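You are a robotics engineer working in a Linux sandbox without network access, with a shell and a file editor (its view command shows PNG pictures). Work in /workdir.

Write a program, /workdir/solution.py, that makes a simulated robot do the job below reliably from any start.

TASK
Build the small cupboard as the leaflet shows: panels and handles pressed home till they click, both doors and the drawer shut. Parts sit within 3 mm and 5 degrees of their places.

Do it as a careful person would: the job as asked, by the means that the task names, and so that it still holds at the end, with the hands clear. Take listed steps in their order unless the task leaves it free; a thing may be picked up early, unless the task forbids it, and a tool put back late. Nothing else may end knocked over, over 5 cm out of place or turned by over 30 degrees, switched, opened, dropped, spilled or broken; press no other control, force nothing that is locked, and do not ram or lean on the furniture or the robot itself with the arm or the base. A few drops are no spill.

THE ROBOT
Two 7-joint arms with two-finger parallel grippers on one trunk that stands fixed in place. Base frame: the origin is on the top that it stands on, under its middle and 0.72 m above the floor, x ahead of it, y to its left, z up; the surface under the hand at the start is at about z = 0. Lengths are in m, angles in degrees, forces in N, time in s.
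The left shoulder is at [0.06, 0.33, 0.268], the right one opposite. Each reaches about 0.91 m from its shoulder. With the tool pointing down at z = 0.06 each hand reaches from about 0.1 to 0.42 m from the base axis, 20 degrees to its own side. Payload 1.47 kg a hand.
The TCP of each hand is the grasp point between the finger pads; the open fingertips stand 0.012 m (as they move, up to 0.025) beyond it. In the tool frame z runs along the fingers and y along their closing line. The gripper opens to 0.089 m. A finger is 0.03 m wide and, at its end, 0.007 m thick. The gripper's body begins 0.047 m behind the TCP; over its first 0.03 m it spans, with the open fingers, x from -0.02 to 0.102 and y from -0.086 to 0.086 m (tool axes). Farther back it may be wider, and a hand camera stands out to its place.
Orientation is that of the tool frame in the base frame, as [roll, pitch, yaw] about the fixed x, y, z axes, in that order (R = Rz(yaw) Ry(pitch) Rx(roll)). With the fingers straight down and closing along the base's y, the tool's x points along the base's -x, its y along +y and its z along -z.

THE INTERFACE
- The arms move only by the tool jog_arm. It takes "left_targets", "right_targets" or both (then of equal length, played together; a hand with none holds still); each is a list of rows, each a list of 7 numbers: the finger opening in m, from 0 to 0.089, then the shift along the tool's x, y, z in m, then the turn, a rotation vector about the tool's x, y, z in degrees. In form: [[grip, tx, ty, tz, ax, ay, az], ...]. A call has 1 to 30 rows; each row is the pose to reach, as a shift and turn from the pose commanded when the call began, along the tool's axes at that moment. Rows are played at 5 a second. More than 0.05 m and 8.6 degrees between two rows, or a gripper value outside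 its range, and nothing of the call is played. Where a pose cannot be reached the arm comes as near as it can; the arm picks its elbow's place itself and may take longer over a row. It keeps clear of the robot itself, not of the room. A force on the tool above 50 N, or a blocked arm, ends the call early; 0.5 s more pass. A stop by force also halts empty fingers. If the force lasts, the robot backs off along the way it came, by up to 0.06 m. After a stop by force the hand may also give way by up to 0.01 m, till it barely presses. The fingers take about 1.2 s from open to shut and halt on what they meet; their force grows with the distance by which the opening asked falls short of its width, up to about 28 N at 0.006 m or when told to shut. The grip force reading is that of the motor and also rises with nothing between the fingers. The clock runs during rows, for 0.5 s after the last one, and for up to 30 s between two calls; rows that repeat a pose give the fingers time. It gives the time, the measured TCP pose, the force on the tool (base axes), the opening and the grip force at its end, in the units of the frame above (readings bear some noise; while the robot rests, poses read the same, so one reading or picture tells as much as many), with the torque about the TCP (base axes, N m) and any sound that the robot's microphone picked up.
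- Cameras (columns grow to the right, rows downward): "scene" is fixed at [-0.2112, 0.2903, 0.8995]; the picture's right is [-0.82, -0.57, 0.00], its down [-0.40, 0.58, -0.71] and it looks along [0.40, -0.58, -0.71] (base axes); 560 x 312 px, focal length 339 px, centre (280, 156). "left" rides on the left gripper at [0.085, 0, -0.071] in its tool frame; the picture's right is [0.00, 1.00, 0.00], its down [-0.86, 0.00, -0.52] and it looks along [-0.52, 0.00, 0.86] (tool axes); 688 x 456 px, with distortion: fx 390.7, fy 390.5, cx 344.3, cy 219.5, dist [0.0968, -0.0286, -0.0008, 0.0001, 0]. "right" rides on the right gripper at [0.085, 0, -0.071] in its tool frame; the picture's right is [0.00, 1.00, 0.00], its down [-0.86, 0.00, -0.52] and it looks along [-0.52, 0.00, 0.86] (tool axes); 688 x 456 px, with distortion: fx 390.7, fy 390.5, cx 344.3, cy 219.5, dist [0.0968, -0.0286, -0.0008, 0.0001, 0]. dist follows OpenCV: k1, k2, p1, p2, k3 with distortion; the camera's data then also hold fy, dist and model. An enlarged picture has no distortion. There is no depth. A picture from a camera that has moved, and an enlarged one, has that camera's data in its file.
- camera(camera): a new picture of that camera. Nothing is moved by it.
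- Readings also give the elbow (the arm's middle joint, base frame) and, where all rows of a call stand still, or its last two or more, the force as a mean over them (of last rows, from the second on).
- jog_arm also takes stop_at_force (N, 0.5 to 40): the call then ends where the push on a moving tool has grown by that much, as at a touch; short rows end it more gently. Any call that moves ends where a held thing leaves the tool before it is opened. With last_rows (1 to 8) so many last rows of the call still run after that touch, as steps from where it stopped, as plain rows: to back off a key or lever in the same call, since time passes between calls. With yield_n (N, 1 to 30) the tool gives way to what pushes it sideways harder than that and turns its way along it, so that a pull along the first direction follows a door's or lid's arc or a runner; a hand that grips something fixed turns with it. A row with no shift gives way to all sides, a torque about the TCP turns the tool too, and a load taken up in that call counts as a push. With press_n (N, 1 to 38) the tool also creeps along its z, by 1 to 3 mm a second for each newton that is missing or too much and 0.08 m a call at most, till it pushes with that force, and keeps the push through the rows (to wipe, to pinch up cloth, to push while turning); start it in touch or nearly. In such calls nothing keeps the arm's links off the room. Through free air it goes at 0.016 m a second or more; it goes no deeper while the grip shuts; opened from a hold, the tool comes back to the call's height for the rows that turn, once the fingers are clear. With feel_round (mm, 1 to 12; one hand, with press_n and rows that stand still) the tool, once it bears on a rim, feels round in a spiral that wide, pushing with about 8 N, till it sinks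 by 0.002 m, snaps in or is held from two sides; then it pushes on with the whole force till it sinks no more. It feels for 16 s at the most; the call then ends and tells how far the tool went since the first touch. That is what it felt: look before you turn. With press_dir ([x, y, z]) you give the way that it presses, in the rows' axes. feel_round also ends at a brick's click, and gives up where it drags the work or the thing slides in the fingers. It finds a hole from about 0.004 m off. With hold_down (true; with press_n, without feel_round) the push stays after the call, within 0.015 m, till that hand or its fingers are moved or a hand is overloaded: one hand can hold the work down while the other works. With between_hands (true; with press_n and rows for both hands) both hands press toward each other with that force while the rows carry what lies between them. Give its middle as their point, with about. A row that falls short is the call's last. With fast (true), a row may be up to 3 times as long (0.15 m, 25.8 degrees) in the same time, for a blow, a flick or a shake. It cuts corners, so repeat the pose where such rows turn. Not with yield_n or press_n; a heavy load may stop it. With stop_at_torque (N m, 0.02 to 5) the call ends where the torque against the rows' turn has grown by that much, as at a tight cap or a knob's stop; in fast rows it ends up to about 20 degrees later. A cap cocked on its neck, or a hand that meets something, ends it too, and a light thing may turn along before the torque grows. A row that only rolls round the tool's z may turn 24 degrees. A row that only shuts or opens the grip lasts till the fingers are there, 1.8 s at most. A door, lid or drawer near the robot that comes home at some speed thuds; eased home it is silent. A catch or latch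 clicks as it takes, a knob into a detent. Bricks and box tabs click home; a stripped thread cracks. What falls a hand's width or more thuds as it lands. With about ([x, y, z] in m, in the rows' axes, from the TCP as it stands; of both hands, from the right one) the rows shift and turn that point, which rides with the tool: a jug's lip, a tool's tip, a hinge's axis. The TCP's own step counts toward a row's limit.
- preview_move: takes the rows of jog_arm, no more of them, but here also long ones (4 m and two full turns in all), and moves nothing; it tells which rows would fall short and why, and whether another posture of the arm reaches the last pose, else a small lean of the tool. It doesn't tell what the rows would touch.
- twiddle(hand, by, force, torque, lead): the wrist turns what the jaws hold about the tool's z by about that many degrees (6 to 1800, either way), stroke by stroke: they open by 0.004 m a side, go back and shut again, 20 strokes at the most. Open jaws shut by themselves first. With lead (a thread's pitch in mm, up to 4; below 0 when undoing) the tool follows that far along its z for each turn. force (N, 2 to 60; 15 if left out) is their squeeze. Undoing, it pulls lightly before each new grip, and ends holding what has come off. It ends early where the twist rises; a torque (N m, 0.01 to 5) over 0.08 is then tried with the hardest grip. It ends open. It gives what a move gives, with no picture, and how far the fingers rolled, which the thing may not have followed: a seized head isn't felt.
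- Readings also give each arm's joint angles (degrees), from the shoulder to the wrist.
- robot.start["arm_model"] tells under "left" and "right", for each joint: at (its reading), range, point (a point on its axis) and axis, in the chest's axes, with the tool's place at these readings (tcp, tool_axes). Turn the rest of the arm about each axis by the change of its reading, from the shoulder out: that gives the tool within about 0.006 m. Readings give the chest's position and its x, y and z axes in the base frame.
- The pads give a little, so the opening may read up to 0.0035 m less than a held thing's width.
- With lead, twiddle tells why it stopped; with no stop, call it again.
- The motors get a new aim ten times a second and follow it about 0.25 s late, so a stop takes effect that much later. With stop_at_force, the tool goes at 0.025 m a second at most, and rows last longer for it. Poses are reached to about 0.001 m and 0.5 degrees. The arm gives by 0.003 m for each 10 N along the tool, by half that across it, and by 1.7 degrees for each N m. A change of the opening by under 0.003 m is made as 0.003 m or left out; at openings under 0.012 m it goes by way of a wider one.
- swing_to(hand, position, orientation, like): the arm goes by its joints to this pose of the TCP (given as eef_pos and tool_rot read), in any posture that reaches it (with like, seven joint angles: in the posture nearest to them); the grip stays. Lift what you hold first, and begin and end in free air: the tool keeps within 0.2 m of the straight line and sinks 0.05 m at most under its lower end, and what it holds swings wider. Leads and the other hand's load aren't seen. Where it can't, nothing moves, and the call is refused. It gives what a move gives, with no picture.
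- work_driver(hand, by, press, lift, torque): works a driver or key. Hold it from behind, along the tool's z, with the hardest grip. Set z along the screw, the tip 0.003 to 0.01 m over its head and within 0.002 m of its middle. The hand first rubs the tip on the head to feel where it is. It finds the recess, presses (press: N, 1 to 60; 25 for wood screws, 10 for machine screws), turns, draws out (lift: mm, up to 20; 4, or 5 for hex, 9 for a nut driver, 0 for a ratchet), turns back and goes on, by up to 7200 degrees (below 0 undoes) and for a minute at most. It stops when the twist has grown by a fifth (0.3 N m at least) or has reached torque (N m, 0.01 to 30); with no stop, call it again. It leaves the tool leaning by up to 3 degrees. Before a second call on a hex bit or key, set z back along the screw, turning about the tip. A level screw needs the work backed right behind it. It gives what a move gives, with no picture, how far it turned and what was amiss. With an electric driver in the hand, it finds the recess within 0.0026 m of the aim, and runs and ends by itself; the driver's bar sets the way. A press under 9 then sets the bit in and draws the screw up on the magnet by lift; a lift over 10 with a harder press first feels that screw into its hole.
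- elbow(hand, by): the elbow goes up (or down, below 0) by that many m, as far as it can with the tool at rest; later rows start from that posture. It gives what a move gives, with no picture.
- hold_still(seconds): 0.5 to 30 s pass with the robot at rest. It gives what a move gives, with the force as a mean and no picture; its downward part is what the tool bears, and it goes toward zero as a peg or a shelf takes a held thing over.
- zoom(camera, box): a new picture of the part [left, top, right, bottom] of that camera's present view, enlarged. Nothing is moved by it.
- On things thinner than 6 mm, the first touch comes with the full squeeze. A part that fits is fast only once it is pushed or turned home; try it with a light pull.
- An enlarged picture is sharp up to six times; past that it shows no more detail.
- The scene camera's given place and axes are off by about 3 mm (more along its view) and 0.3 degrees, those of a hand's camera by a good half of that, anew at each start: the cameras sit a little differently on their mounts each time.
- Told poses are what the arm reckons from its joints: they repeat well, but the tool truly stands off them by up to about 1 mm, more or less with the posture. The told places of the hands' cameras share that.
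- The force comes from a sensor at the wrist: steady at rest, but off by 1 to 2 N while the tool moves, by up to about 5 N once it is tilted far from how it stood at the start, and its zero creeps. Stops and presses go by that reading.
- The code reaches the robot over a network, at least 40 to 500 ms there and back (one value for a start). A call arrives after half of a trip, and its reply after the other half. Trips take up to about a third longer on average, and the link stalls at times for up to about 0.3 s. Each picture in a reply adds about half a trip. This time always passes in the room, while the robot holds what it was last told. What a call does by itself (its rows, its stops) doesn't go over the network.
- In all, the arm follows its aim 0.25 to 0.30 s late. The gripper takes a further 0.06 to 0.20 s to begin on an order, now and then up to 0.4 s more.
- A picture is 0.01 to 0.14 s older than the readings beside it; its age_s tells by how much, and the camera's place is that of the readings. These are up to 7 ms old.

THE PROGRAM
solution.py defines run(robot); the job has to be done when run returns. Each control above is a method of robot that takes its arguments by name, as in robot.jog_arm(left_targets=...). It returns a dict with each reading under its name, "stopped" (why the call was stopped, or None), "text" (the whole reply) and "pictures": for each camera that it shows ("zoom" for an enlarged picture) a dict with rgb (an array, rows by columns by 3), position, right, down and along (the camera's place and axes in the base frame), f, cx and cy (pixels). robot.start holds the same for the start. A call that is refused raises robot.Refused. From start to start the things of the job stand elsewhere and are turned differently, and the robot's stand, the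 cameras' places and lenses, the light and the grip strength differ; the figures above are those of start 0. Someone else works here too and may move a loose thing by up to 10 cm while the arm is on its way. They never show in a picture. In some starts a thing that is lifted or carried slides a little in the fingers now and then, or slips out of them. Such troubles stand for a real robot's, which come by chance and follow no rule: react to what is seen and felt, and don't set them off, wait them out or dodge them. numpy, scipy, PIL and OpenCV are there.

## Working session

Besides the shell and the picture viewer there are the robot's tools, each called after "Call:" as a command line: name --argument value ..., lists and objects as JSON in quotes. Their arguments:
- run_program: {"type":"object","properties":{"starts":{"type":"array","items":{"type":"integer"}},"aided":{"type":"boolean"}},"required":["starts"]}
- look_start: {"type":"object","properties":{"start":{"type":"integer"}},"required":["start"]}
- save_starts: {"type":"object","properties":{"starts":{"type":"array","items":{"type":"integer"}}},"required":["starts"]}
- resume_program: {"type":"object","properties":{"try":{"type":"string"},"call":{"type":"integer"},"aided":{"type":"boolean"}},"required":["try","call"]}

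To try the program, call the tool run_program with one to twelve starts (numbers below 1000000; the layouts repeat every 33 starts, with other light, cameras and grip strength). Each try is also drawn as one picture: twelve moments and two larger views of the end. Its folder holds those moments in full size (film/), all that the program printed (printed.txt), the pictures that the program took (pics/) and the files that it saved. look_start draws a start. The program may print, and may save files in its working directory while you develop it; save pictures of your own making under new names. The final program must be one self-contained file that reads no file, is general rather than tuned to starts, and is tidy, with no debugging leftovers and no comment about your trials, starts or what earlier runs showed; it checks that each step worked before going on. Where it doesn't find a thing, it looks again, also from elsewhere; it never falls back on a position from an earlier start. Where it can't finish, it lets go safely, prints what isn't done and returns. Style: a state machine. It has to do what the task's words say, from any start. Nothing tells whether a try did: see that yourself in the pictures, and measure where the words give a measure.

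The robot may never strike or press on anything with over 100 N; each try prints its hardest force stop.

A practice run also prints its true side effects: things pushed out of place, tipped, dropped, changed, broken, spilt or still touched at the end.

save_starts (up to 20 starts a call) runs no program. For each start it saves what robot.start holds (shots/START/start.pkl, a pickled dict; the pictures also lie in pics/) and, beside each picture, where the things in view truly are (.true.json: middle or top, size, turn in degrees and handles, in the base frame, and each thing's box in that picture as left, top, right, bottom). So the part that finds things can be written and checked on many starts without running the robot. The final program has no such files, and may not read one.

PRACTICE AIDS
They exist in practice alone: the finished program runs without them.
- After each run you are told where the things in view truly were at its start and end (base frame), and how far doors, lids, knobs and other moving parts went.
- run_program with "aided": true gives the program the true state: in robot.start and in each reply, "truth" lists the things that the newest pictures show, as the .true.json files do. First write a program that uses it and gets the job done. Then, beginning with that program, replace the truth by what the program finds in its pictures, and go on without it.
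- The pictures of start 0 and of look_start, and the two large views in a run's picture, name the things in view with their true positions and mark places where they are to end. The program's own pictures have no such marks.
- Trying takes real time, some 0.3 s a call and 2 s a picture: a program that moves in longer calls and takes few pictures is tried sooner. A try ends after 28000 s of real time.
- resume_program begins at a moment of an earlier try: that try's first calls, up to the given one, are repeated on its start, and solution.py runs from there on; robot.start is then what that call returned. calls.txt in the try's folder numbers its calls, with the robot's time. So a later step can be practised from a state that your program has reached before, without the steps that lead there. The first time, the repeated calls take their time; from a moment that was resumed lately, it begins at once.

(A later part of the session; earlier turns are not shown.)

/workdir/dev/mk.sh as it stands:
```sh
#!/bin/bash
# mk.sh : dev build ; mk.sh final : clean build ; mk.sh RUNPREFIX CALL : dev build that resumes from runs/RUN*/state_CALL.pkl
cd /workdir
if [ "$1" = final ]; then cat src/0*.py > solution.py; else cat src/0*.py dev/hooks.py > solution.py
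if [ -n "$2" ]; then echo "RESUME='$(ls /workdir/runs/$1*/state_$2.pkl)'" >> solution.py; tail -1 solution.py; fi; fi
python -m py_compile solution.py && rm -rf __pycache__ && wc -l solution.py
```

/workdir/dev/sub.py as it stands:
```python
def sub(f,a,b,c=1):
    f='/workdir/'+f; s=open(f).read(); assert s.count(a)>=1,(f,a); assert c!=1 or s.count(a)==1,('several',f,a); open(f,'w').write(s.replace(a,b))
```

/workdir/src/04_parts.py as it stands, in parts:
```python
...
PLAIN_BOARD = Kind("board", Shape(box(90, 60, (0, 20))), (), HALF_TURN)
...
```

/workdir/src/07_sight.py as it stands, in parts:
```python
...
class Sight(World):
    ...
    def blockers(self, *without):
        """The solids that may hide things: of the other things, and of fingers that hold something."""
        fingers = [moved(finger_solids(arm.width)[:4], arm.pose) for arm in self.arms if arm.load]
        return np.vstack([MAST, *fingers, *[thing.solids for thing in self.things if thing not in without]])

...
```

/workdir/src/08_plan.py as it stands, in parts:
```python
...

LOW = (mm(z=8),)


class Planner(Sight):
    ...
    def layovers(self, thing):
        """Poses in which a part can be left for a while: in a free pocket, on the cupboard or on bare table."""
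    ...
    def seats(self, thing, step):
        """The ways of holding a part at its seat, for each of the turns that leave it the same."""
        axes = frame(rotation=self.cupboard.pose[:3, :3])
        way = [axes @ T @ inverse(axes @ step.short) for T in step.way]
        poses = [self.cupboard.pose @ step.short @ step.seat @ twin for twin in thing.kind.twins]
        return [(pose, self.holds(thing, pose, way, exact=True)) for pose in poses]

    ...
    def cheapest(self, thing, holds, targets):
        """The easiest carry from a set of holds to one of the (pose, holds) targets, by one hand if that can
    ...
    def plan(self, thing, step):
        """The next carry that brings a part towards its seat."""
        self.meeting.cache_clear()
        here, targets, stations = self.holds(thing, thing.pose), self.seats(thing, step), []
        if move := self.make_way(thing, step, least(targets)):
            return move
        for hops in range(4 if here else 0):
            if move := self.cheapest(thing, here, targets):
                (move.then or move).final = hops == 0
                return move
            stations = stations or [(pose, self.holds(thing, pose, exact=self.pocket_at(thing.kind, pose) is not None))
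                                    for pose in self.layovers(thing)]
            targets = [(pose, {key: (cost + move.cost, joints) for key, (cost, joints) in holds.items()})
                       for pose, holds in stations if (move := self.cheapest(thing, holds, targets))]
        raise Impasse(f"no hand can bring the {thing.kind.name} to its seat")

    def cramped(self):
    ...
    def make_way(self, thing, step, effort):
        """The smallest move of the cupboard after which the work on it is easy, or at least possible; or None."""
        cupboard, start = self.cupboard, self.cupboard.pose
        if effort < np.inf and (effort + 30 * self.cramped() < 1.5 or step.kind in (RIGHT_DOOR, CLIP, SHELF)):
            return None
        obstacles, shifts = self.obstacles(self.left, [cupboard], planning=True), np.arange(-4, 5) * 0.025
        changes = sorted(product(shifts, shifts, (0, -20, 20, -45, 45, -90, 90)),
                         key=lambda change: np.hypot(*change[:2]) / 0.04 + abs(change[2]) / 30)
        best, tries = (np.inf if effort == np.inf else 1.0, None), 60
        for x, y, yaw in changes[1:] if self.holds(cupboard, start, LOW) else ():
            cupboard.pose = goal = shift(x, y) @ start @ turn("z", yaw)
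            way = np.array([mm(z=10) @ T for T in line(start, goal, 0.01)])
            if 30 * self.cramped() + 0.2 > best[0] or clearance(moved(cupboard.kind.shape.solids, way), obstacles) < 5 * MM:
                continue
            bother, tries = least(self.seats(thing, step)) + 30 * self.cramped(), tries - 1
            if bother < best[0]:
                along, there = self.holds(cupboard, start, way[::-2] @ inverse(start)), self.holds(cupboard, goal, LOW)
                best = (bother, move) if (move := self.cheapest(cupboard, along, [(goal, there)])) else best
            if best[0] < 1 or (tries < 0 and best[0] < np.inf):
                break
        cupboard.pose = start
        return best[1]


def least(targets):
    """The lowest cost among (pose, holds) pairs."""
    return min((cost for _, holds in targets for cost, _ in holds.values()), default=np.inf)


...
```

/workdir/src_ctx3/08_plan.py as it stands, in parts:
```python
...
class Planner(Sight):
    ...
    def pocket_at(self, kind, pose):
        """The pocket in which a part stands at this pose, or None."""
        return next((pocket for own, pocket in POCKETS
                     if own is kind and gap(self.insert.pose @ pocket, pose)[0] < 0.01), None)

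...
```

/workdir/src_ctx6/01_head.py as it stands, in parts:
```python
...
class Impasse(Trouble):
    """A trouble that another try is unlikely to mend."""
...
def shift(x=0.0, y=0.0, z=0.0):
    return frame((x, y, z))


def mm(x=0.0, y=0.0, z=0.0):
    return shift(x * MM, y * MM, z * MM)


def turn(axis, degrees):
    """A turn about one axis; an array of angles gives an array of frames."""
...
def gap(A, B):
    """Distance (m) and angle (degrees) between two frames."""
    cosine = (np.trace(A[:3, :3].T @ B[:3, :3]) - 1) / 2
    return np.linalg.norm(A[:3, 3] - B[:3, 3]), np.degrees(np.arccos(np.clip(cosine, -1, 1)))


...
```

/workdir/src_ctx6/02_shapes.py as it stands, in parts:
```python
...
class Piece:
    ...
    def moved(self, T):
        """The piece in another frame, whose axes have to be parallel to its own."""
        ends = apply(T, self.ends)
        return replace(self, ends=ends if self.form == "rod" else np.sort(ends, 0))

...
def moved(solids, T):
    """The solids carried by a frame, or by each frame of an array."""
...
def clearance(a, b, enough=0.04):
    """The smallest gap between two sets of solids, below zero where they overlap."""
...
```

```bash
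cd /workdir && cat > /tmp/e.py <<'E'
import sys; sys.path.insert(0,'dev')
from sub import sub
sub('src/08_plan.py','''        here, targets, stations = self.holds(thing, thing.pose), self.seats(thing, step), []
        if move := self.make_way(thing, step, least(targets)):
            return move
        for hops in range(4 if here else 0):
            if move := self.cheapest(thing, here, targets):
                (move.then or move).final = hops == 0
                return move
            stations = stations or [(pose, self.holds(thing, pose, exact=self.pocket_at(thing.kind, pose) is not None))
                                    for pose in self.layovers(thing)]
            targets = [(pose, {key: (cost + move.cost, joints) for key, (cost, joints) in holds.items()})
                       for pose, holds in stations if (move := self.cheapest(thing, holds, targets))]
        raise Impasse(f"no hand can bring the {thing.kind.name} to its seat")
''','''        here, targets, stations, offers = self.holds(thing, thing.pose), self.seats(thing, step), [], []
        if move := self.make_way(thing, step, least(targets) if here else np.inf):
            return move
        for hops in range(4 if here else 0):
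            if move := self.cheapest(thing, here, targets):
                (move.then or move).final = hops == 0
                offers.append(move)
            if offers and (hops or not move.then):
                return min(offers, key=lambda offer: offer.cost)
            stations = stations or [(pose, self.holds(thing, pose, exact=self.pocket_at(thing.kind, pose) is not None))
                                    for pose in self.layovers(thing)]
            targets = [(pose, {key: (cost + move.cost + 2, joints) for key, (cost, joints) in holds.items()})
                       for pose, holds in stations if (move := self.cheapest(thing, holds, targets))]
        raise Impasse(f"no hand can bring the {thing.kind.name} to its seat")
''')
sub('src/08_plan.py','''        changes = sorted(product(shifts, shifts, (0, -20, 20, -45, 45, -90, 90)),
                         key=lambda change: np.hypot(*change[:2]) / 0.04 + abs(change[2]) / 30)
        best, tries = (np.inf if effort == np.inf else 1.0, None), 60
        for x, y, yaw in changes[1:] if self.holds(cupboard, start, LOW) else ():
            cupboard.pose = goal = shift(x, y) @ start @ turn("z", yaw)
''','''        goals = [shift(x, y) @ start @ turn("z", yaw) for x, y, yaw in product(shifts, shifts, TURNS) if x or y or yaw]
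        goals.sort(key=lambda goal: np.dot(gap(goal, start), (25, 1 / 30))
                   - 60 * clearance(moved(PLAIN_BOARD.shape.solids, goal), self.blockers(cupboard), 0.05))
        best, tries = (np.inf if effort == np.inf else 1.0, None), 60
        for goal in goals if self.holds(cupboard, start, LOW) else ():
            cupboard.pose = goal
''')
sub('src/08_plan.py','''            if bother < best[0]:
''','''            if bother < best[0] and self.holds(thing, thing.pose):
''')
sub('src/08_plan.py','''LOW = (mm(z=8),)
''','''LOW = (mm(z=8),)
TURNS = (0, -20, 20, -45, 45, -90, 90)
''')
E
python /tmp/e.py; export OMP_NUM_THREADS=1 OPENBLAS_NUM_THREADS=1; (python -W ignore dev/dry.py 16 2 3 10 > /tmp/a.txt & python -W ignore dev/dry.py 18 19 9 29 22 > /tmp/b.txt; wait); cat /tmp/a.txt /tmp/b.txt
```

```text
16 Lcup(56,20)>L Lcup(36,45)>R R R R R R R R R R R R>R R F4(55,-19) z0.65 t97| left 0 calls 432 t934 views 51 vias 1 slow 0.1 cpu 38
 2 L L L L L L10 R10 L L R R10 R L>R R>L F4(55,-19) z0.65 t97| left 0 calls 448 t970 views 53 vias 5 slow 0.2 cpu 55
 3 R10cup(56,90)>R R R R10 R10 R10 R10 R R L R R R>R Rcup(56,20)>R F4(55,-19) z0.47 t97| left 0 calls 459 t994 views 54 vias 13 slow 0.1 cpu 37
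10 L Lcup(26,45)>L L L L R R R10 R R R R R>R R F4(55,-19) z0.33 t97| left 0 calls 425 t917 views 52 vias 3 slow 0.1 cpu 30
18 L L Lcup(36,0)>R L R R R10 R10 R R R R R>R Rcup(36,20)>R F4(55,-19) z0.45 t97| left 0 calls 469 t1011 views 56 vias 10 slow 0.2 cpu 39
19 L L Lcup(26,0)>L L R10 R R10 R10 R R R R R>R Rcup(51,20)>R F4(55,-19) z0.65 t97| left 0 calls 443 t962 views 53 vias 10 slow 0.3 cpu 34 
      NODOORPOKE in  door handle
 9 L Lcup(56,0)>L L R R R R R10 R L L R R>R R F4(55,19) z0.35 t97| left 0 calls 435 t946 views 55 vias 7 slow 0.2 cpu 37
29 L Lcup(56,0)>R R R R R R R R R R8 R R>R R F4(55,-19) z0.43 t97| left 0 calls 417 t900 views 49 vias 5 slow 0.2 cpu 31 
      CAL2 in measure tall back
22 L L L L L R ? R L R R10 R L>R Rcup(51,0)>R F2(45,-19) z0.56 t97| left 0 calls 426 t916 views 52 vias 8 slow 0.2 cpu 27 
      NODOORPOKE
```

```bash
cd /workdir && dev/mk.sh
```

```text
2512 solution.py
```

Call:
run_program --starts '[165,166,169,171,172,174,175,176]' --aided true

```text
start 165: the program ran to its end; ended at 895 s after 504 calls; force stops 0; side effects: none; picture: runs/029_start165/film.png
truly, at the start (base frame, m): small cupboard plinth middle [0.321, -0.312, 0.014], turned 137.0 degrees; left small pink door middle [0.322, 0.063, 0.065], turned -95.0 degrees; right small pink door middle [0.311, -0.061, 0.065], turned -95.0 degrees; small drawer middle [0.573, -0.734, 0.027], turned -27.0 degrees; tall back panel middle [0.426, -0.008, 0.066], turned -95.0 degrees; tall side panel middle [0.376, 0.058, 0.066], turned 175.0 degrees; tall side panel middle [0.366, -0.066, 0.066], turned 175.0 degrees; door handle middle [0.156, -0.801, 0.009], turned 47.0 degrees; door handle middle [0.317, -0.759, 0.009], turned 101.0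 degrees; small cupboard shelf middle [0.134, -0.575, 0.015], turned 70.0 degrees; low back panel middle [0.262, 0.005, 0.044], turned -95.0 degrees; low side panel middle [0.212, 0.072, 0.044], turned 175.0 degrees; low side panel middle [0.202, -0.052, 0.044], turned 175.0 degrees; small cupboard top middle [0.423, -0.525, 0.016], turned -90.0 degrees; carrying handle middle [0.402, -0.698, 0.008], turned -72.0 degrees; packing insert middle [0.316, 0.001, 0.014], turned -95.0 degrees
truly, at the end (base frame, m): small cupboard plinth middle [0.321, -0.314, 0.014], turned 136.0 degrees; left small pink door middle [0.388, -0.306, 0.071], turned 136.0 degrees; right small pink door middle [0.326, -0.246, 0.071], turned 136.0 degrees; small drawer middle [0.573, -0.734, 0.027], turned -27.0 degrees; tall back panel middle [0.284, -0.352, 0.072], turned 136.0 degrees; tall side panel middle [0.262, -0.257, 0.072], turned -44.0 degrees; tall side panel middle [0.38, -0.371, 0.072], turned 136.0 degrees; door handle middle [0.344, -0.253, 0.112], turned 136.0 degrees; door handle middle [0.381, -0.289, 0.112], turned 136.0 degrees; small cupboard shelf middle [0.316, -0.318, 0.145], turned 137.0 degrees; low back panel middle [0.262, 0.005, 0.044], turned -95.0 degrees; low side panel middle [0.212, 0.072, 0.044], turned 175.0 degrees; low side panel middle [0.202, -0.052, 0.044], turned 175.0 degrees; small cupboard top middle [0.423, -0.525, 0.016], turned -90.0 degrees; carrying handle middle [0.402, -0.698, 0.008], turned -72.0 degrees
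in 7 troubles 5 Not done: shelf, low back, low side, low side, top, carrying handle, drawer calls 504 clock 894 real 1624 cpu 75 views 59

start 166: the program ran to its end; ended at 1219 s after 583 calls; force stops 0; side effects: none; picture: runs/029_start166/film.png
truly, at the start (base frame, m): small cupboard plinth middle [0.336, -0.254, 0.014], turned 34.0 degrees; left small pink door middle [0.228, 0.064, 0.065], turned -96.0 degrees; right small pink door middle [0.214, -0.059, 0.065], turned -96.0 degrees; small drawer middle [0.413, -0.751, 0.027], turned -69.0 degrees; tall back panel middle [0.33, -0.01, 0.066], turned -96.0 degrees; tall side panel middle [0.282, 0.058, 0.066], turned 174.0 degrees; tall side panel middle [0.268, -0.065, 0.066], turned 174.0 degrees; door handle middle [0.239, -0.697, 0.009], turned -83.0 degrees; door handle middle [0.488, -0.525, 0.009], turned 21.0 degrees; small cupboard shelf middle [0.154, -0.502, 0.015], turned 91.0 degrees; low back panel middle [0.166, 0.009, 0.044], turned -96.0 degrees; low side panel middle [0.118, 0.076, 0.044], turned 174.0 degrees; low side panel middle [0.104, -0.047, 0.044], turned 174.0 degrees; small cupboard top middle [0.347, -0.46, 0.016], turned -91.0 degrees; carrying handle middle [0.15, -0.828, 0.008], turned 148.0 degrees; packing insert middle [0.221, 0.002, 0.014], turned -96.0 degrees
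truly, at the end (base frame, m): small cupboard plinth middle [0.335, -0.257, 0.014], turned 34.0 degrees; left small pink door middle [0.329, -0.325, 0.071], turned 33.0 degrees; right small pink door middle [0.4, -0.277, 0.071], turned 34.0 degrees; small drawer middle [0.343, -0.27, 0.17], turned 34.0 degrees; tall back panel middle [0.306, -0.214, 0.072], turned -146.0 degrees; tall side panel middle [0.403, -0.212, 0.072], turned -146.0 degrees; door handle middle [0.39, -0.293, 0.112], turned 34.0 degrees; door handle middle [0.347, -0.322, 0.112], turned 33.0 degrees; small cupboard shelf middle [0.335, -0.257, 0.137], turned 34.0 degrees; low back panel middle [0.306, -0.214, 0.171], turned -146.0 degrees; low side panel middle [0.403, -0.212, 0.171], turned 34.0 degrees; small cupboard top middle [0.335, -0.257, 0.214], turned 34.0 degrees; carrying handle middle [0.335, -0.257, 0.243], turned -146.0 degrees
in 14 troubles 0 The cupboard is built. calls 583 clock 1219 real 2146 cpu 72 views 51

start 169: the program ran to its end; ended at 1652 s after 817 calls; force stops 0; side effects: none; picture: runs/029_start169/film.png
truly, at the start (base frame, m): small cupboard plinth middle [0.243, 0.127, 0.014], turned -90.0 degrees; left small pink door middle [0.282, 0.498, 0.065], turned -67.0 degrees; right small pink door middle [0.33, 0.384, 0.065], turned -67.0 degrees; small drawer middle [0.467, -0.322, 0.027], turned 26.0 degrees; tall back panel middle [0.407, 0.484, 0.066], turned -67.0 degrees; tall side panel middle [0.332, 0.52, 0.066], turned -157.0 degrees; tall side panel middle [0.381, 0.405, 0.066], turned -157.0 degrees; door handle middle [0.315, -0.423, 0.009], turned -159.0 degrees; door handle middle [0.196, -0.297, 0.009], turned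 44.0 degrees; small cupboard shelf middle [0.222, -0.109, 0.015], turned -81.0 degrees; low back panel middle [0.255, 0.42, 0.044], turned -67.0 degrees; low side panel middle [0.18, 0.456, 0.044], turned -157.0 degrees; low side panel middle [0.229, 0.341, 0.044], turned -157.0 degrees; small cupboard top middle [0.408, -0.104, 0.016], turned -83.0 degrees; carrying handle middle [0.292, -0.315, 0.008], turned -75.0 degrees; packing insert middle [0.306, 0.441, 0.014], turned -67.0 degrees
truly, at the end (base frame, m): small cupboard plinth middle [0.24, 0.129, 0.014], turned -89.0 degrees; left small pink door middle [0.187, 0.171, 0.071], turned -90.0 degrees; right small pink door middle [0.187, 0.085, 0.071], turned -89.0 degrees; small drawer middle [0.225, 0.13, 0.17], turned -89.0 degrees; tall back panel middle [0.292, 0.129, 0.072], turned 91.0 degrees; tall side panel middle [0.241, 0.047, 0.072], turned 91.0 degrees; tall side panel middle [0.239, 0.211, 0.072], turned -89.0 degrees; door handle middle [0.179, 0.102, 0.112], turned -89.0 degrees; door handle middle [0.179, 0.154, 0.112], turned -90.0 degrees; small cupboard shelf middle [0.24, 0.129, 0.137], turned -89.0 degrees; small cupboard top middle [0.24, 0.129, 0.214], turned -89.0 degrees; carrying handle middle [0.24, 0.129, 0.243], turned 91.0 degrees
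in 14 troubles 4 The cupboard is built. calls 817 clock 1652 real 2934 cpu 154 views 72

start 171: the program ran to its end; ended at 1057 s after 626 calls; force stops 0; side effects: none; picture: runs/029_start171/film.png
truly, at the start (base frame, m): small cupboard plinth middle [0.418, -0.249, 0.014], turned -155.0 degrees; left small pink door middle [0.226, 0.051, 0.065], turned -88.0 degrees; right small pink door middle [0.23, -0.073, 0.065], turned -88.0 degrees; small drawer middle [0.458, -0.78, 0.027], turned -48.0 degrees; tall back panel middle [0.338, -0.007, 0.066], turned -88.0 degrees; tall side panel middle [0.281, 0.053, 0.066], turned -178.0 degrees; tall side panel middle [0.285, -0.071, 0.066], turned -178.0 degrees; door handle middle [0.218, -0.802, 0.009], turned 108.0 degrees; door handle middle [0.223, -0.698, 0.009], turned -135.0 degrees; small cupboard shelf middle [0.147, -0.502, 0.015], turned -72.0 degrees; low back panel middle [0.173, -0.013, 0.044], turned -88.0 degrees; low side panel middle [0.116, 0.047, 0.044], turned -178.0 degrees; low side panel middle [0.12, -0.077, 0.044], turned -178.0 degrees; small cupboard top middle [0.445, -0.512, 0.016], turned -66.0 degrees; carrying handle middle [0.306, -0.692, 0.008], turned 107.0 degrees; packing insert middle [0.228, -0.011, 0.014], turned -88.0 degrees
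truly, at the end (base frame, m): small cupboard plinth middle [0.413, -0.254, 0.014], turned -153.0 degrees; left small pink door middle [0.428, -0.188, 0.071], turned -153.0 degrees; right small pink door middle [0.351, -0.226, 0.071], turned -154.0 degrees; small drawer middle [0.406, -0.241, 0.17], turned -153.0 degrees; tall side panel middle [0.34, -0.291, 0.072], turned 27.0 degrees; door handle middle [0.363, -0.212, 0.112], turned -153.0 degrees; door handle middle [0.409, -0.189, 0.112], turned -153.0 degrees; small cupboard shelf middle [0.413, -0.254, 0.137], turned -153.0 degrees; low side panel middle [0.34, -0.291, 0.171], turned 26.0 degrees; small cupboard top middle [0.413, -0.254, 0.214], turned -153.0 degrees; carrying handle middle [0.413, -0.254, 0.243], turned -153.0 degrees
in 14 troubles 2 The cupboard is built. calls 626 clock 1057 real 1932 cpu 85 views 59

start 172: the program ran to its end; ended at 1185 s after 638 calls; force stops 0; side effects: none; picture: runs/029_start172/film.png
truly, at the start (base frame, m): small cupboard plinth middle [0.279, 0.104, 0.014], turned 173.0 degrees; left small pink door middle [0.372, 0.396, 0.065], turned -97.0 degrees; right small pink door middle [0.357, 0.273, 0.065], turned -97.0 degrees; small drawer middle [0.586, -0.331, 0.027], turned 84.0 degrees; tall back panel middle [0.473, 0.321, 0.066], turned -97.0 degrees; tall side panel middle [0.426, 0.389, 0.066], turned 173.0 degrees; tall side panel middle [0.411, 0.266, 0.066], turned 173.0 degrees; door handle middle [0.467, -0.264, 0.009], turned -69.0 degrees; door handle middle [0.371, -0.43, 0.009], turned -155.0 degrees; small cupboard shelf middle [0.174, -0.118, 0.015], turned 175.0 degrees; low back panel middle [0.31,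 0.341, 0.044], turned -97.0 degrees; low side panel middle [0.262, 0.409, 0.044], turned 173.0 degrees; small cupboard top middle [0.392, -0.09, 0.016], turned -15.0 degrees; carrying handle middle [0.197, -0.338, 0.008], turned 115.0 degrees; packing insert middle [0.364, 0.334, 0.014], turned -97.0 degrees; small cupboard leaflet middle [0.638, 0.13, 0.133], turned -91.0 degrees
truly, at the end (base frame, m): small cupboard plinth middle [0.281, 0.105, 0.014], turned 172.0 degrees; left small pink door middle [0.332, 0.151, 0.071], turned 172.0 degrees; right small pink door middle [0.247, 0.164, 0.071], turned 171.0 degrees; small drawer middle [0.282, 0.12, 0.17], turned 171.0 degrees; tall back panel middle [0.274, 0.054, 0.072], turned 171.0 degrees; tall side panel middle [0.2, 0.117, 0.072], turned -9.0 degrees; tall side panel middle [0.362, 0.093, 0.072], turned 172.0 degrees; door handle middle [0.316, 0.161, 0.112], turned 172.0 degrees; door handle middle [0.265, 0.168, 0.112], turned 171.0 degrees; small cupboard shelf middle [0.281, 0.105, 0.137], turned 172.0 degrees; low back panel middle [0.274, 0.054, 0.171], turned 171.0 degrees; low side panel middle [0.2, 0.117, 0.171], turned 172.0 degrees; small cupboard top middle [0.281, 0.105, 0.214], turned 171.0 degrees; carrying handle middle [0.281, 0.105, 0.243], turned 171.0 degrees
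in 14 troubles 0 The cupboard is built. calls 638 clock 1185 real 2121 cpu 80 views 56

start 174: the program ran to its end; ended at 958 s after 448 calls; force stops 0; side effects: none; picture: runs/029_start174/film.png
truly, at the start (base frame, m): small cupboard plinth middle [0.284, -0.267, 0.014], turned 14.0 degrees; left small pink door middle [0.249, 0.049, 0.065], turned -72.0 degrees; right small pink door middle [0.288, -0.069, 0.065], turned -72.0 degrees; small drawer middle [0.483, -0.673, 0.027], turned -7.0 degrees; tall back panel middle [0.372, 0.024, 0.066], turned -72.0 degrees; tall side panel middle [0.301, 0.066, 0.066], turned -162.0 degrees; tall side panel middle [0.34, -0.052, 0.066], turned -162.0 degrees; door handle middle [0.256, -0.412, 0.009], turned 130.0 degrees; door handle middle [0.092, -0.723, 0.009], turned -50.0 degrees; small cupboard shelf middle [0.051, -0.532, 0.015], turned -28.0 degrees; low back panel middle [0.216, -0.028, 0.044], turned -72.0 degrees; low side panel middle [0.144, 0.014, 0.044], turned -162.0 degrees; low side panel middle [0.183, -0.104, 0.044], turned -162.0 degrees; small cupboard top middle [0.284, -0.576, 0.016], turned 78.0 degrees; carrying handle middle [0.306, -0.851, 0.008], turned 35.0 degrees; small cupboard leaflet middle [0.581, -0.304, 0.133], turned -96.0 degrees
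truly, at the end (base frame, m): small cupboard plinth middle [0.33, -0.24, 0.014], turned 14.0 degrees; left small pink door middle [0.302, -0.303, 0.071], turned 14.0 degrees; right small pink door middle [0.385, -0.281, 0.071], turned 14.0 degrees; small drawer middle [0.483, -0.673, 0.027], turned -7.0 degrees; tall back panel middle [0.317, -0.19, 0.072], turned 14.0 degrees; tall side panel middle [0.251, -0.26, 0.072], turned -166.0 degrees; door handle middle [0.32, -0.306, 0.112], turned 14.0 degrees; door handle middle [0.37, -0.292, 0.112], turned 14.0 degrees; small cupboard shelf middle [0.33, -0.24, 0.137], turned 14.0 degrees; low back panel middle [0.317, -0.19, 0.171], turned -166.0 degrees; low side panel middle [0.265, -0.053, 0.03], turned -162.0 degrees; low side panel middle [0.251, -0.26, 0.171], turned -166.0 degrees; small cupboard top middle [0.284, -0.576, 0.016], turned 78.0 degrees
in 10 troubles 5 Not done: low side, top, carrying handle, drawer calls 448 clock 958 real 1698 cpu 100 views 60

start 175: the program ran to its end; ended at 1152 s after 616 calls; force stops 0; side effects: none; picture: runs/029_start175/film.png
truly, at the start (base frame, m): small cupboard plinth middle [0.218, -0.187, 0.014], turned 52.0 degrees; left small pink door middle [0.332, 0.162, 0.065], turned -111.0 degrees; right small pink door middle [0.288, 0.046, 0.065], turned -111.0 degrees; small drawer middle [0.577, -0.606, 0.027], turned -159.0 degrees; tall back panel middle [0.412, 0.065, 0.066], turned -111.0 degrees; tall side panel middle [0.383, 0.143, 0.066], turned 159.0 degrees; tall side panel middle [0.339, 0.027, 0.066], turned 159.0 degrees; door handle middle [0.462, -0.462, 0.009], turned -120.0 degrees; door handle middle [0.448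, -0.37, 0.009], turned -62.0 degrees; small cupboard shelf middle [0.242, -0.427, 0.015], turned 27.0 degrees; low back panel middle [0.258, 0.124, 0.044], turned -111.0 degrees; low side panel middle [0.229, 0.201, 0.044], turned 159.0 degrees; low side panel middle [0.185, 0.085, 0.044], turned 159.0 degrees; small cupboard top middle [0.431, -0.212, 0.016], turned 85.0 degrees; carrying handle middle [0.135, -0.628, 0.008], turned 44.0 degrees; small cupboard leaflet middle [0.662, -0.2, 0.133], turned -90.0 degrees
truly, at the end (base frame, m): small cupboard plinth middle [0.244, -0.187, 0.014], turned 97.0 degrees; left small pink door middle [0.302, -0.223, 0.071], turned 97.0 degrees; right small pink door middle [0.291, -0.138, 0.071], turned 97.0 degrees; small drawer middle [0.259, -0.184, 0.17], turned 97.0 degrees; tall back panel middle [0.192, -0.194, 0.072], turned -83.0 degrees; tall side panel middle [0.234, -0.106, 0.072], turned -82.0 degrees; tall side panel middle [0.254, -0.268, 0.072], turned -83.0 degrees; door handle middle [0.308, -0.205, 0.112], turned 97.0 degrees; door handle middle [0.301, -0.154, 0.112], turned 97.0 degrees; small cupboard shelf middle [0.244, -0.187, 0.137], turned 97.0 degrees; low back panel middle [0.192, -0.194, 0.171], turned -83.0 degrees; low side panel middle [0.254, -0.268, 0.171], turned 97.0 degrees; small cupboard top middle [0.244, -0.187, 0.214], turned 97.0 degrees; carrying handle middle [0.244, -0.187, 0.243], turned -83.0 degrees
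in 14 troubles 2 The cupboard is built. calls 615 clock 1152 real 2117 cpu 126 views 63

start 176: the program ran to its end; ended at 992 s after 555 calls; force stops 0; side effects: none; picture: runs/029_start176/film.png
truly, at the start (base frame, m): small cupboard plinth middle [0.377, -0.284, 0.014], turned -116.0 degrees; right small pink door middle [0.249, -0.057, 0.065], turned -78.0 degrees; small drawer middle [0.538, -0.766, 0.027], turned 145.0 degrees; tall back panel middle [0.344, 0.027, 0.066], turned -78.0 degrees; tall side panel middle [0.303, -0.045, 0.066], turned -168.0 degrees; door handle middle [0.199, -0.468, 0.009], turned 11.0 degrees; door handle middle [0.021, -0.488, 0.009], turned -71.0 degrees; small cupboard shelf middle [0.282, -0.738, 0.015], turned 125.0 degrees; low side panel middle [0.115, 0.041, 0.044], turned -168.0 degrees; small cupboard top middle [0.389, -0.51, 0.016], turned -98.0 degrees; carrying handle middle [0.562, -0.544, 0.008], turned -157.0 degrees; small cupboard leaflet middle [0.655, -0.204, 0.133], turned -92.0 degrees; packing insert middle [0.236, 0.004, 0.014], turned -78.0 degrees
truly, at the end (base frame, m): small cupboard plinth middle [0.375, -0.283, 0.014], turned -117.0 degrees; left small pink door middle [0.347, -0.221, 0.071], turned -116.0 degrees; right small pink door middle [0.308, -0.297, 0.071], turned -117.0 degrees; small drawer middle [0.361, -0.277, 0.17], turned -117.0 degrees; tall back panel middle [0.421, -0.307, 0.072], turned -117.0 degrees; tall side panel middle [0.338, -0.356, 0.072], turned 63.0 degrees; tall side panel middle [0.412, -0.21, 0.072], turned 63.0 degrees; door handle middle [0.333, -0.233, 0.112], turned -116.0 degrees; door handle middle [0.309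, -0.279, 0.112], turned -117.0 degrees; small cupboard shelf middle [0.375, -0.283, 0.137], turned -117.0 degrees; low back panel middle [0.421, -0.306, 0.171], turned -117.0 degrees; low side panel middle [0.338, -0.356, 0.171], turned 63.0 degrees; low side panel middle [0.412, -0.21, 0.171], turned 63.0 degrees; small cupboard top middle [0.375, -0.283, 0.214], turned -117.0 degrees; carrying handle middle [0.375, -0.283, 0.243], turned -117.0 degrees
in 14 troubles 1 The cupboard is built. calls 555 clock 992 real 1773 cpu 85 views 56
```

```bash
cd /workdir; for s in 165 174; do echo == $s; grep -v '^   #' runs/029_start$s/out.txt | grep -v '^      h' | tail -42 | cut -c1-210; done
```

```text
== 165
  v36 check cupboard [ 0.1 -0.  -0.1] [0.  0.  0.3] q0.86
  v36 check cupboard [ 0.6 -0.   0.1] [ 0.   0.  -0.1] q0.79
   truth: cup [-2.  -2.2] -0.0 | door hand [ 25.8 -59.9 112. ] y0 t0 | door hand [-25.8 -59.7 112. ] y0 t0
#338 t614 PLAN shelf right g3 cost 0.2 final True q [-73 -19   0 171   0  27 -53] -> [  3 -40   0 161   0  59 -42]
  v37 r observe shelf [ 0.  -0.3  0. ] [0.  0.  0.1] q0.86 err [-1.2 -0.3] 0.5 
      sounded 0.1 applied 0.0
  v38 l observe shelf [-1.2  1.1 -1.7] [ 0.1  0.  -0. ] q0.95 err [-0.7 -0.2] -0.2 
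  v39 r observe cupboard [0. 0. 0.] [0. 0. 0.] q0.00 err [-0.1  3. ] -0.0 NOT SEEN
  v40 r observe cupboard [1.5 0.4 0. ] [0.  0.  0.7] q0.20 err [1.5 3.4] 0.7 NOT SEEN
  v41 r observe cupboard [2.7 0.4 0. ] [0.  0.  0.9] q0.76 err [2.7 3.4] 0.9 
      sounded 0.6 applied 0.0
Trouble: the shelf does not go into its seat.
#443 t772 PLAN shelf right g0 cost 0.6 final True q [-73 -19   0 171   0  27 126] -> [  3 -41   0 161   0  59 136]
  v42 r observe cupboard [-3.2 -0.4  0. ] [ 0.   0.  -0.7] q0.87 err [-0.5  3. ] 0.1 
#448 t780 PLAN shelf right g0 cost 0.4 final True q [-73 -19   0 171   0  27 126] -> [  2 -40   0 161   0  59 136]
  v43 r observe shelf [-1.7  2.   0. ] [0.  0.  0.3] q0.81 err [-1.7  1.8] -0.2 
Trouble: the shelf slipped out of the fingers.
  v46 seek shelf 257.5 -511.3 -1.1 y92.1 t0.5 q0.92
  v49 confirm shelf [-0.1 -0.1  0.4] [-0.3  0.  -0. ] q0.92
  v49 seek shelf 257.6 -511.4 -0.7 y92.1 t0.2 q0.92
  v49 lying shelf 257.7 -511.4 0.0 y92.0 t0.0 q0.90
  confirm shelf True 257.7 -511.4 0.0 y92.0 t0.0 False err [-1.4  1.3] 0.0
  v50 r observe cupboard [0.3 0.1 0. ] [ 0.   0.  -0.1] q0.86 err [-0.2  3.1] 0.1 
  v50 check cupboard [ 0.2  0.1 -0.1] [0.  0.  0.2] q0.86
  v50 check cupboard [0.5 0.  0.1] [ 0.   0.  -0.1] q0.77
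   truth: cup [-2.  -2.4] 0.1 | door hand [ 26.5 -59.2 112. ] y0 t0 | door hand [-25.8 -59.7 112. ] y0 t0
#476 t836 PLAN shelf right g3 cost 0.7 final True q [-42 -16   0 169   0  27 -44] -> [  3 -40   0 161   0  59 -43]
  v51 r observe shelf [-0.  -0.5  0. ] [0. 0. 0.] q0.86 err [-1.4  0.8] 0.1 
Trouble: the shelf slipped out of the fingers.
  v54 seek shelf 315.0 -319.8 151.0 y-42.7 t179.7 q0.82
  v57 confirm shelf [-0.9  0.2 -0.2] [ 0.   0.2 -0.1] q0.91
  v57 seek shelf 314.3 -319.4 151.2 y-42.6 t179.8 q0.91
  v57 lying shelf 288.7 -326.0 60.0 y-48.4 t90.0 q0.43
  confirm shelf True 314.3 -319.4 151.2 y-42.6 t179.8 False err [-0.4  2.2] 0.4
  v58 r observe cupboard [ 0. -0.  0.] [ 0.  0. -0.] q0.85 err [-0.2  3.1] 0.1 
  v58 check cupboard [ 0. -0.  0.] [ 0.  0. -0.] q0.83
  v58 check cupboard [0.4 0.  0.1] [0.  0.  0.1] q0.73
   truth: cup [-2.  -2.4] 0.1 | door hand [ 25.8 -59.9 112. ] y0 t0 | door hand [-25.8 -59.7 112. ] y0 t0
Trouble: no hand can bring the shelf to its seat.
Trouble: no hand can bring the shelf to its seat.
Not done: shelf, low back, low side, low side, top, carrying handle, drawer
END calls 504 clock 894 real 1624 cpu 75 views 59
== 174
#293 t633 PLAN door handle right g0 cost 0.7 final True q [-93   0   0 156   0  23 130] -> [ -6 -24  15 156   8  47 167]
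  v43 r observe door handle [-0.3 -0.   0. ] [0.  0.  0.1] q1.00 err [-1.1  0.2] -0.3 
      sounded -1.0 applied 0.0
The door handle is in.
  v44 r observe cupboard [0.1 0.1 0. ] [ 0.   0.  -0.1] q0.90 err [0.2 0.5] 0.0 
  v44 check cupboard [-0.2 -0.3 -0.2] [ 0.   0.  -0.4] q0.85
  v44 check cupboard [ 0.1  0.1 -0. ] [ 0.  0. -0.] q0.82
   truth: cup [0.1 0.6] 0.0 | door hand [-26.4 -60.4 112. ] y0 t0 | door hand [ 26.2 -60.1 112. ] y0 t0
#324 t694 PLAN shelf right g4 cost 2.3 final True q [-100  -11    0  161    9   54   11] -> [  0 -30   0 155  27  63  62]
  v45 r observe shelf [-0.7 -1.8  0. ] [0.  0.  0.1] q0.85 err [-1.2 -1.6] -0.5 
      sounded 0.2 applied 0.0
The shelf is in.
  v46 r observe cupboard [-0.2  0.3  0. ] [ 0.  0. -0.] q0.88 err [-0.2 -0.1] 0.0 
   truth: cup [-0.2 -0.2] 0.0 | shelf [ -0.   0. 137.] y0 t0
#355 t755 PLAN low back right g0 cost 0.1 final True q [ 62  -5   0 154   0  30 -45] -> [ 28 -33   0 153   0  59  14]
  v47 r observe insert [ 0.2 -0.1  0. ] [0. 0. 0.] q0.90 err [-0.2  0.7] 0.2 
#357 t761 PLAN low back right g0 cost 0.1 final True q [ 62  -5   0 154   0  30 -45] -> [ 28 -33   0 153   0  59  14]
  v48 r observe low back [ 0.1 -0.   0. ] [ 0.2 -0.   0.1] q1.00 err [-1.   0.6] 0.2 
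      sounded -0.9 applied 0.0
The low back is in.
  v49 r observe cupboard [-0.5  0.   0. ] [0.  0.  0.1] q0.88 err [ 0.3 -0.3] 0.1 
   truth: cup [ 0.4 -0.2] 0.1 | low back  [ -0.5  51.7 171. ] y-180 t0
#383 t810 PLAN low side right g0 cost 0.3 final True q [ 61 -22   0 170   0  31 -46] -> [ 20 -58   0 166   0  72 -83]
  v50 r observe low side [-0.   0.2  0. ] [ 0.1 -0.   0.1] q0.99 err [-1.  1.] 0.3 
      sounded -0.9 applied 0.0
The low side is in.
  v51 r observe cupboard [-0.1  0.6  0. ] [ 0.   0.  -0.1] q0.94 err [0.1 0.3] -0.0 
   truth: cup [0.1 0.3] -0.0 | low side  [-81.5  -0.3 171. ] y-180 t0
#411 t866 PLAN low side right g0 cost 0.1 final True q [ 76  -2   0 152   0  30 -31] -> [ 17 -17   0 141   0  56 -86]
  v52 r observe low side [-0.3  0.1  0. ] [ 0.1 -0.   0.1] q0.97 err [-1.   1.1] 0.3 
Trouble: the low side slipped out of the fingers.
  v55 seek low side 247.0 -58.2 11.4 y-71.8 t46.0 q0.97
  v58 confirm low side [-0.2 -0.4 -0.5] [-0.8 -0.1  0. ] q0.98
  v58 seek low side 246.3 -58.2 11.3 y-71.8 t46.8 q0.98
  v58 lying low side 240.6 -59.9 5.0 y110.2 t90.0 q0.49
  confirm low side True 246.3 -58.2 11.3 y-71.8 t46.8 False err [-0.9  0.4] 0.2 tilt 47/47
  v59 r observe cupboard [ 0.1 -0.2  0. ] [0.  0.  0.2] q0.87 err [0.2 0.1] 0.2 
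   truth: cup [0.2 0.2] 0.2 | low side  [-81.5  -0.3 171. ] y-180 t0
Trouble: no hand can bring the low side to its seat.
Trouble: no hand can bring the low side to its seat.
Not done: low side, top, carrying handle, drawer
END calls 448 clock 958 real 1698 cpu 100 views 60
```

```bash
cd /workdir && grep -n "PLAN shelf" runs/029_start165/out.txt | head; awk '/#338 t614 PLAN shelf/,0' runs/029_start165/out.txt | grep -v "^  v\|truth" | cut -c1-170 | awk '/h[0-9]/{printf "%s;", $0; next} /lower/{next} {print}' | sed 's/  */ /g' | cut -c1-700 | head -40; grep -n "^47[6-9]\|^48[0-9]\|^44[89]\|^45[0-9]" runs/029_start165/calls.txt | cut -c1-160
```

```text
168:#338 t614 PLAN shelf right g3 cost 0.2 final True q [-73 -19   0 171   0  27 -53] -> [  3 -40   0 161   0  59 -42]
219:#443 t772 PLAN shelf right g0 cost 0.6 final True q [-73 -19   0 171   0  27 126] -> [  3 -41   0 161   0  59 136]
221:#448 t780 PLAN shelf right g0 cost 0.4 final True q [-73 -19   0 171   0  27 126] -> [  2 -40   0 161   0  59 136]
234:#476 t836 PLAN shelf right g3 cost 0.7 final True q [-42 -16   0 169   0  27 -44] -> [  3 -40   0 161   0  59 -43]
#338 t614 PLAN shelf right g3 cost 0.2 final True q [-73 -19 0 171 0 27 -53] -> [ 3 -40 0 161 0 59 -42]
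 #352 r sound z183.9 F[ 0.1 0.2 -1.4] w12.1 
 #353 r sound z177.9 F[0.1 0.4 0.5] w12.1 row 6: F 
 sounded 0.1 applied 0.0
 h8.0 (0.0 0.0); h7.3 (0.0 -1.6); h7.9 (0.0 1.6); h8.1 (-1.8 0.0); h8.0 (1.8 0.0); #392 r sound z184.3 F[ 0.1 0.1 -1.3] w12.1 
 #393 r sound z178.4 F[ 0. -0.1 -1.3] w12.1 row 6: F 
 sounded 0.6 applied 0.0
 h8.0 (0.0 0.0); h7.9 (0.0 -1.6); h8.2 (0.0 1.6); h7.9 (-1.8 0.0); h7.8 (1.8 0.0); h7.7 (-1.8 -1.6); h7.9 (-1.8 1.6); h7.7 (1.8 -1.6); h7.9 (1.8 1.6); h8.0 (0.0 -3.2); h7.9 (0.0 3.2); h8.0 (-3.6 0.0); h8.1 (3.6 0.0);Trouble: the shelf does not go into its seat.
 #440 r put_down z61.8 F[-0.1 0.1 -1.5] w12.1 
 #441 r put_down z47.7 F[-0.3 0.8 1. ] w12.1 row 10: F 
#443 t772 PLAN shelf right g0 cost 0.6 final True q [-73 -19 0 171 0 27 126] -> [ 3 -41 0 161 0 59 136]
#448 t780 PLAN shelf right g0 cost 0.4 final True q [-73 -19 0 171 0 27 126] -> [ 2 -40 0 161 0 59 136]
 #458 r bring z223.4 F[ 0. -0.1 -0.3] w0.0 stopped: the held thing left the tool; the commanded pose is now the m thud
Trouble: the shelf slipped out of the fingers.
 confirm shelf True 257.7 -511.4 0.0 y92.0 t0.0 False err [-1.4 1.3] 0.0
#476 t836 PLAN shelf right g3 cost 0.7 final True q [-42 -16 0 169 0 27 -44] -> [ 3 -40 0 161 0 59 -43]
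 #486 r bring z240.9 F[-0.2 0.2 -0.2] w0.0 stopped: the held thing left the tool; the commanded pose is now the m 
Trouble: the shelf slipped out of the fingers.
 confirm shelf True 314.3 -319.4 151.2 y-42.6 t179.8 False err [-0.4 2.2] 0.4
Trouble: no hand can bring the shelf to its seat.
Trouble: no hand can bring the shelf to its seat.
Not done: shelf, low back, low side, low side, top, carrying handle, drawer
END calls 504 clock 894 real 1624 cpu 75 views 59
448:448 779.6 s zoom
449:449 782.8 s jog_arm
450:450 785.4 s swing_to
451:451 787.9 s swing_to
452:452 788.0 s zoom
453:453 790.7 s jog_arm
454:454 792.3 s jog_arm
455:455 793.9 s jog_arm
456:456 795.8 s jog_arm
457:457 797.6 s jog_arm
458:458 799.3 s swing_to
459:459 801.8 s jog_arm
476:476 836.1 s zoom
477:477 840.4 s jog_arm
478:478 842.5 s swing_to
479:479 842.6 s zoom
480:480 845.3 s jog_arm
481:481 846.3 s jog_arm
482:482 848.0 s jog_arm
483:483 849.7 s jog_arm
484:484 851.6 s jog_arm
485:485 853.5 s jog_arm
486:486 855.5 s swing_to
487:487 857.8 s jog_arm
488:488 859.6 s swing_to
489:489 859.9 s zoom
```

```bash
cd /workdir && cat dev/f.py | head -30; python dev/f.py 029_start165 3 0.5 37 41 42 -44 -55 -56
```

```text
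# f.py RUN cols scale idx.. : pictures with the best recorded fit drawn
exec(open('/workdir/dev/lg.py').read().split("if __name__")[0])
L=load(sys.argv[1]); ims=[]; idx=[int(a) for a in sys.argv[4:]]
for i in idx:
    e=L[abs(i)]; v=V(e); im=v.rgb[:,:,::-1].copy()
    if e['fits'] and i>0:
        for name in {f[3] for f in e['fits']}:
            T,q,P,_=max([f for f in e['fits'] if f[3]==name],key=lambda f:f[1])
            draw(v,joined(cup(e)[1]) if name=='cupboard' else KINDS[name].shape,T,im=im,colour=(0,0,255) if name!='cupboard' else (255,128,0))
    ims.append(im)
sheet(ims,int(sys.argv[2]),float(sys.argv[3]),labels=['%d %s'%(i,L[abs(i)]['who'][-1]) for i in idx])
```

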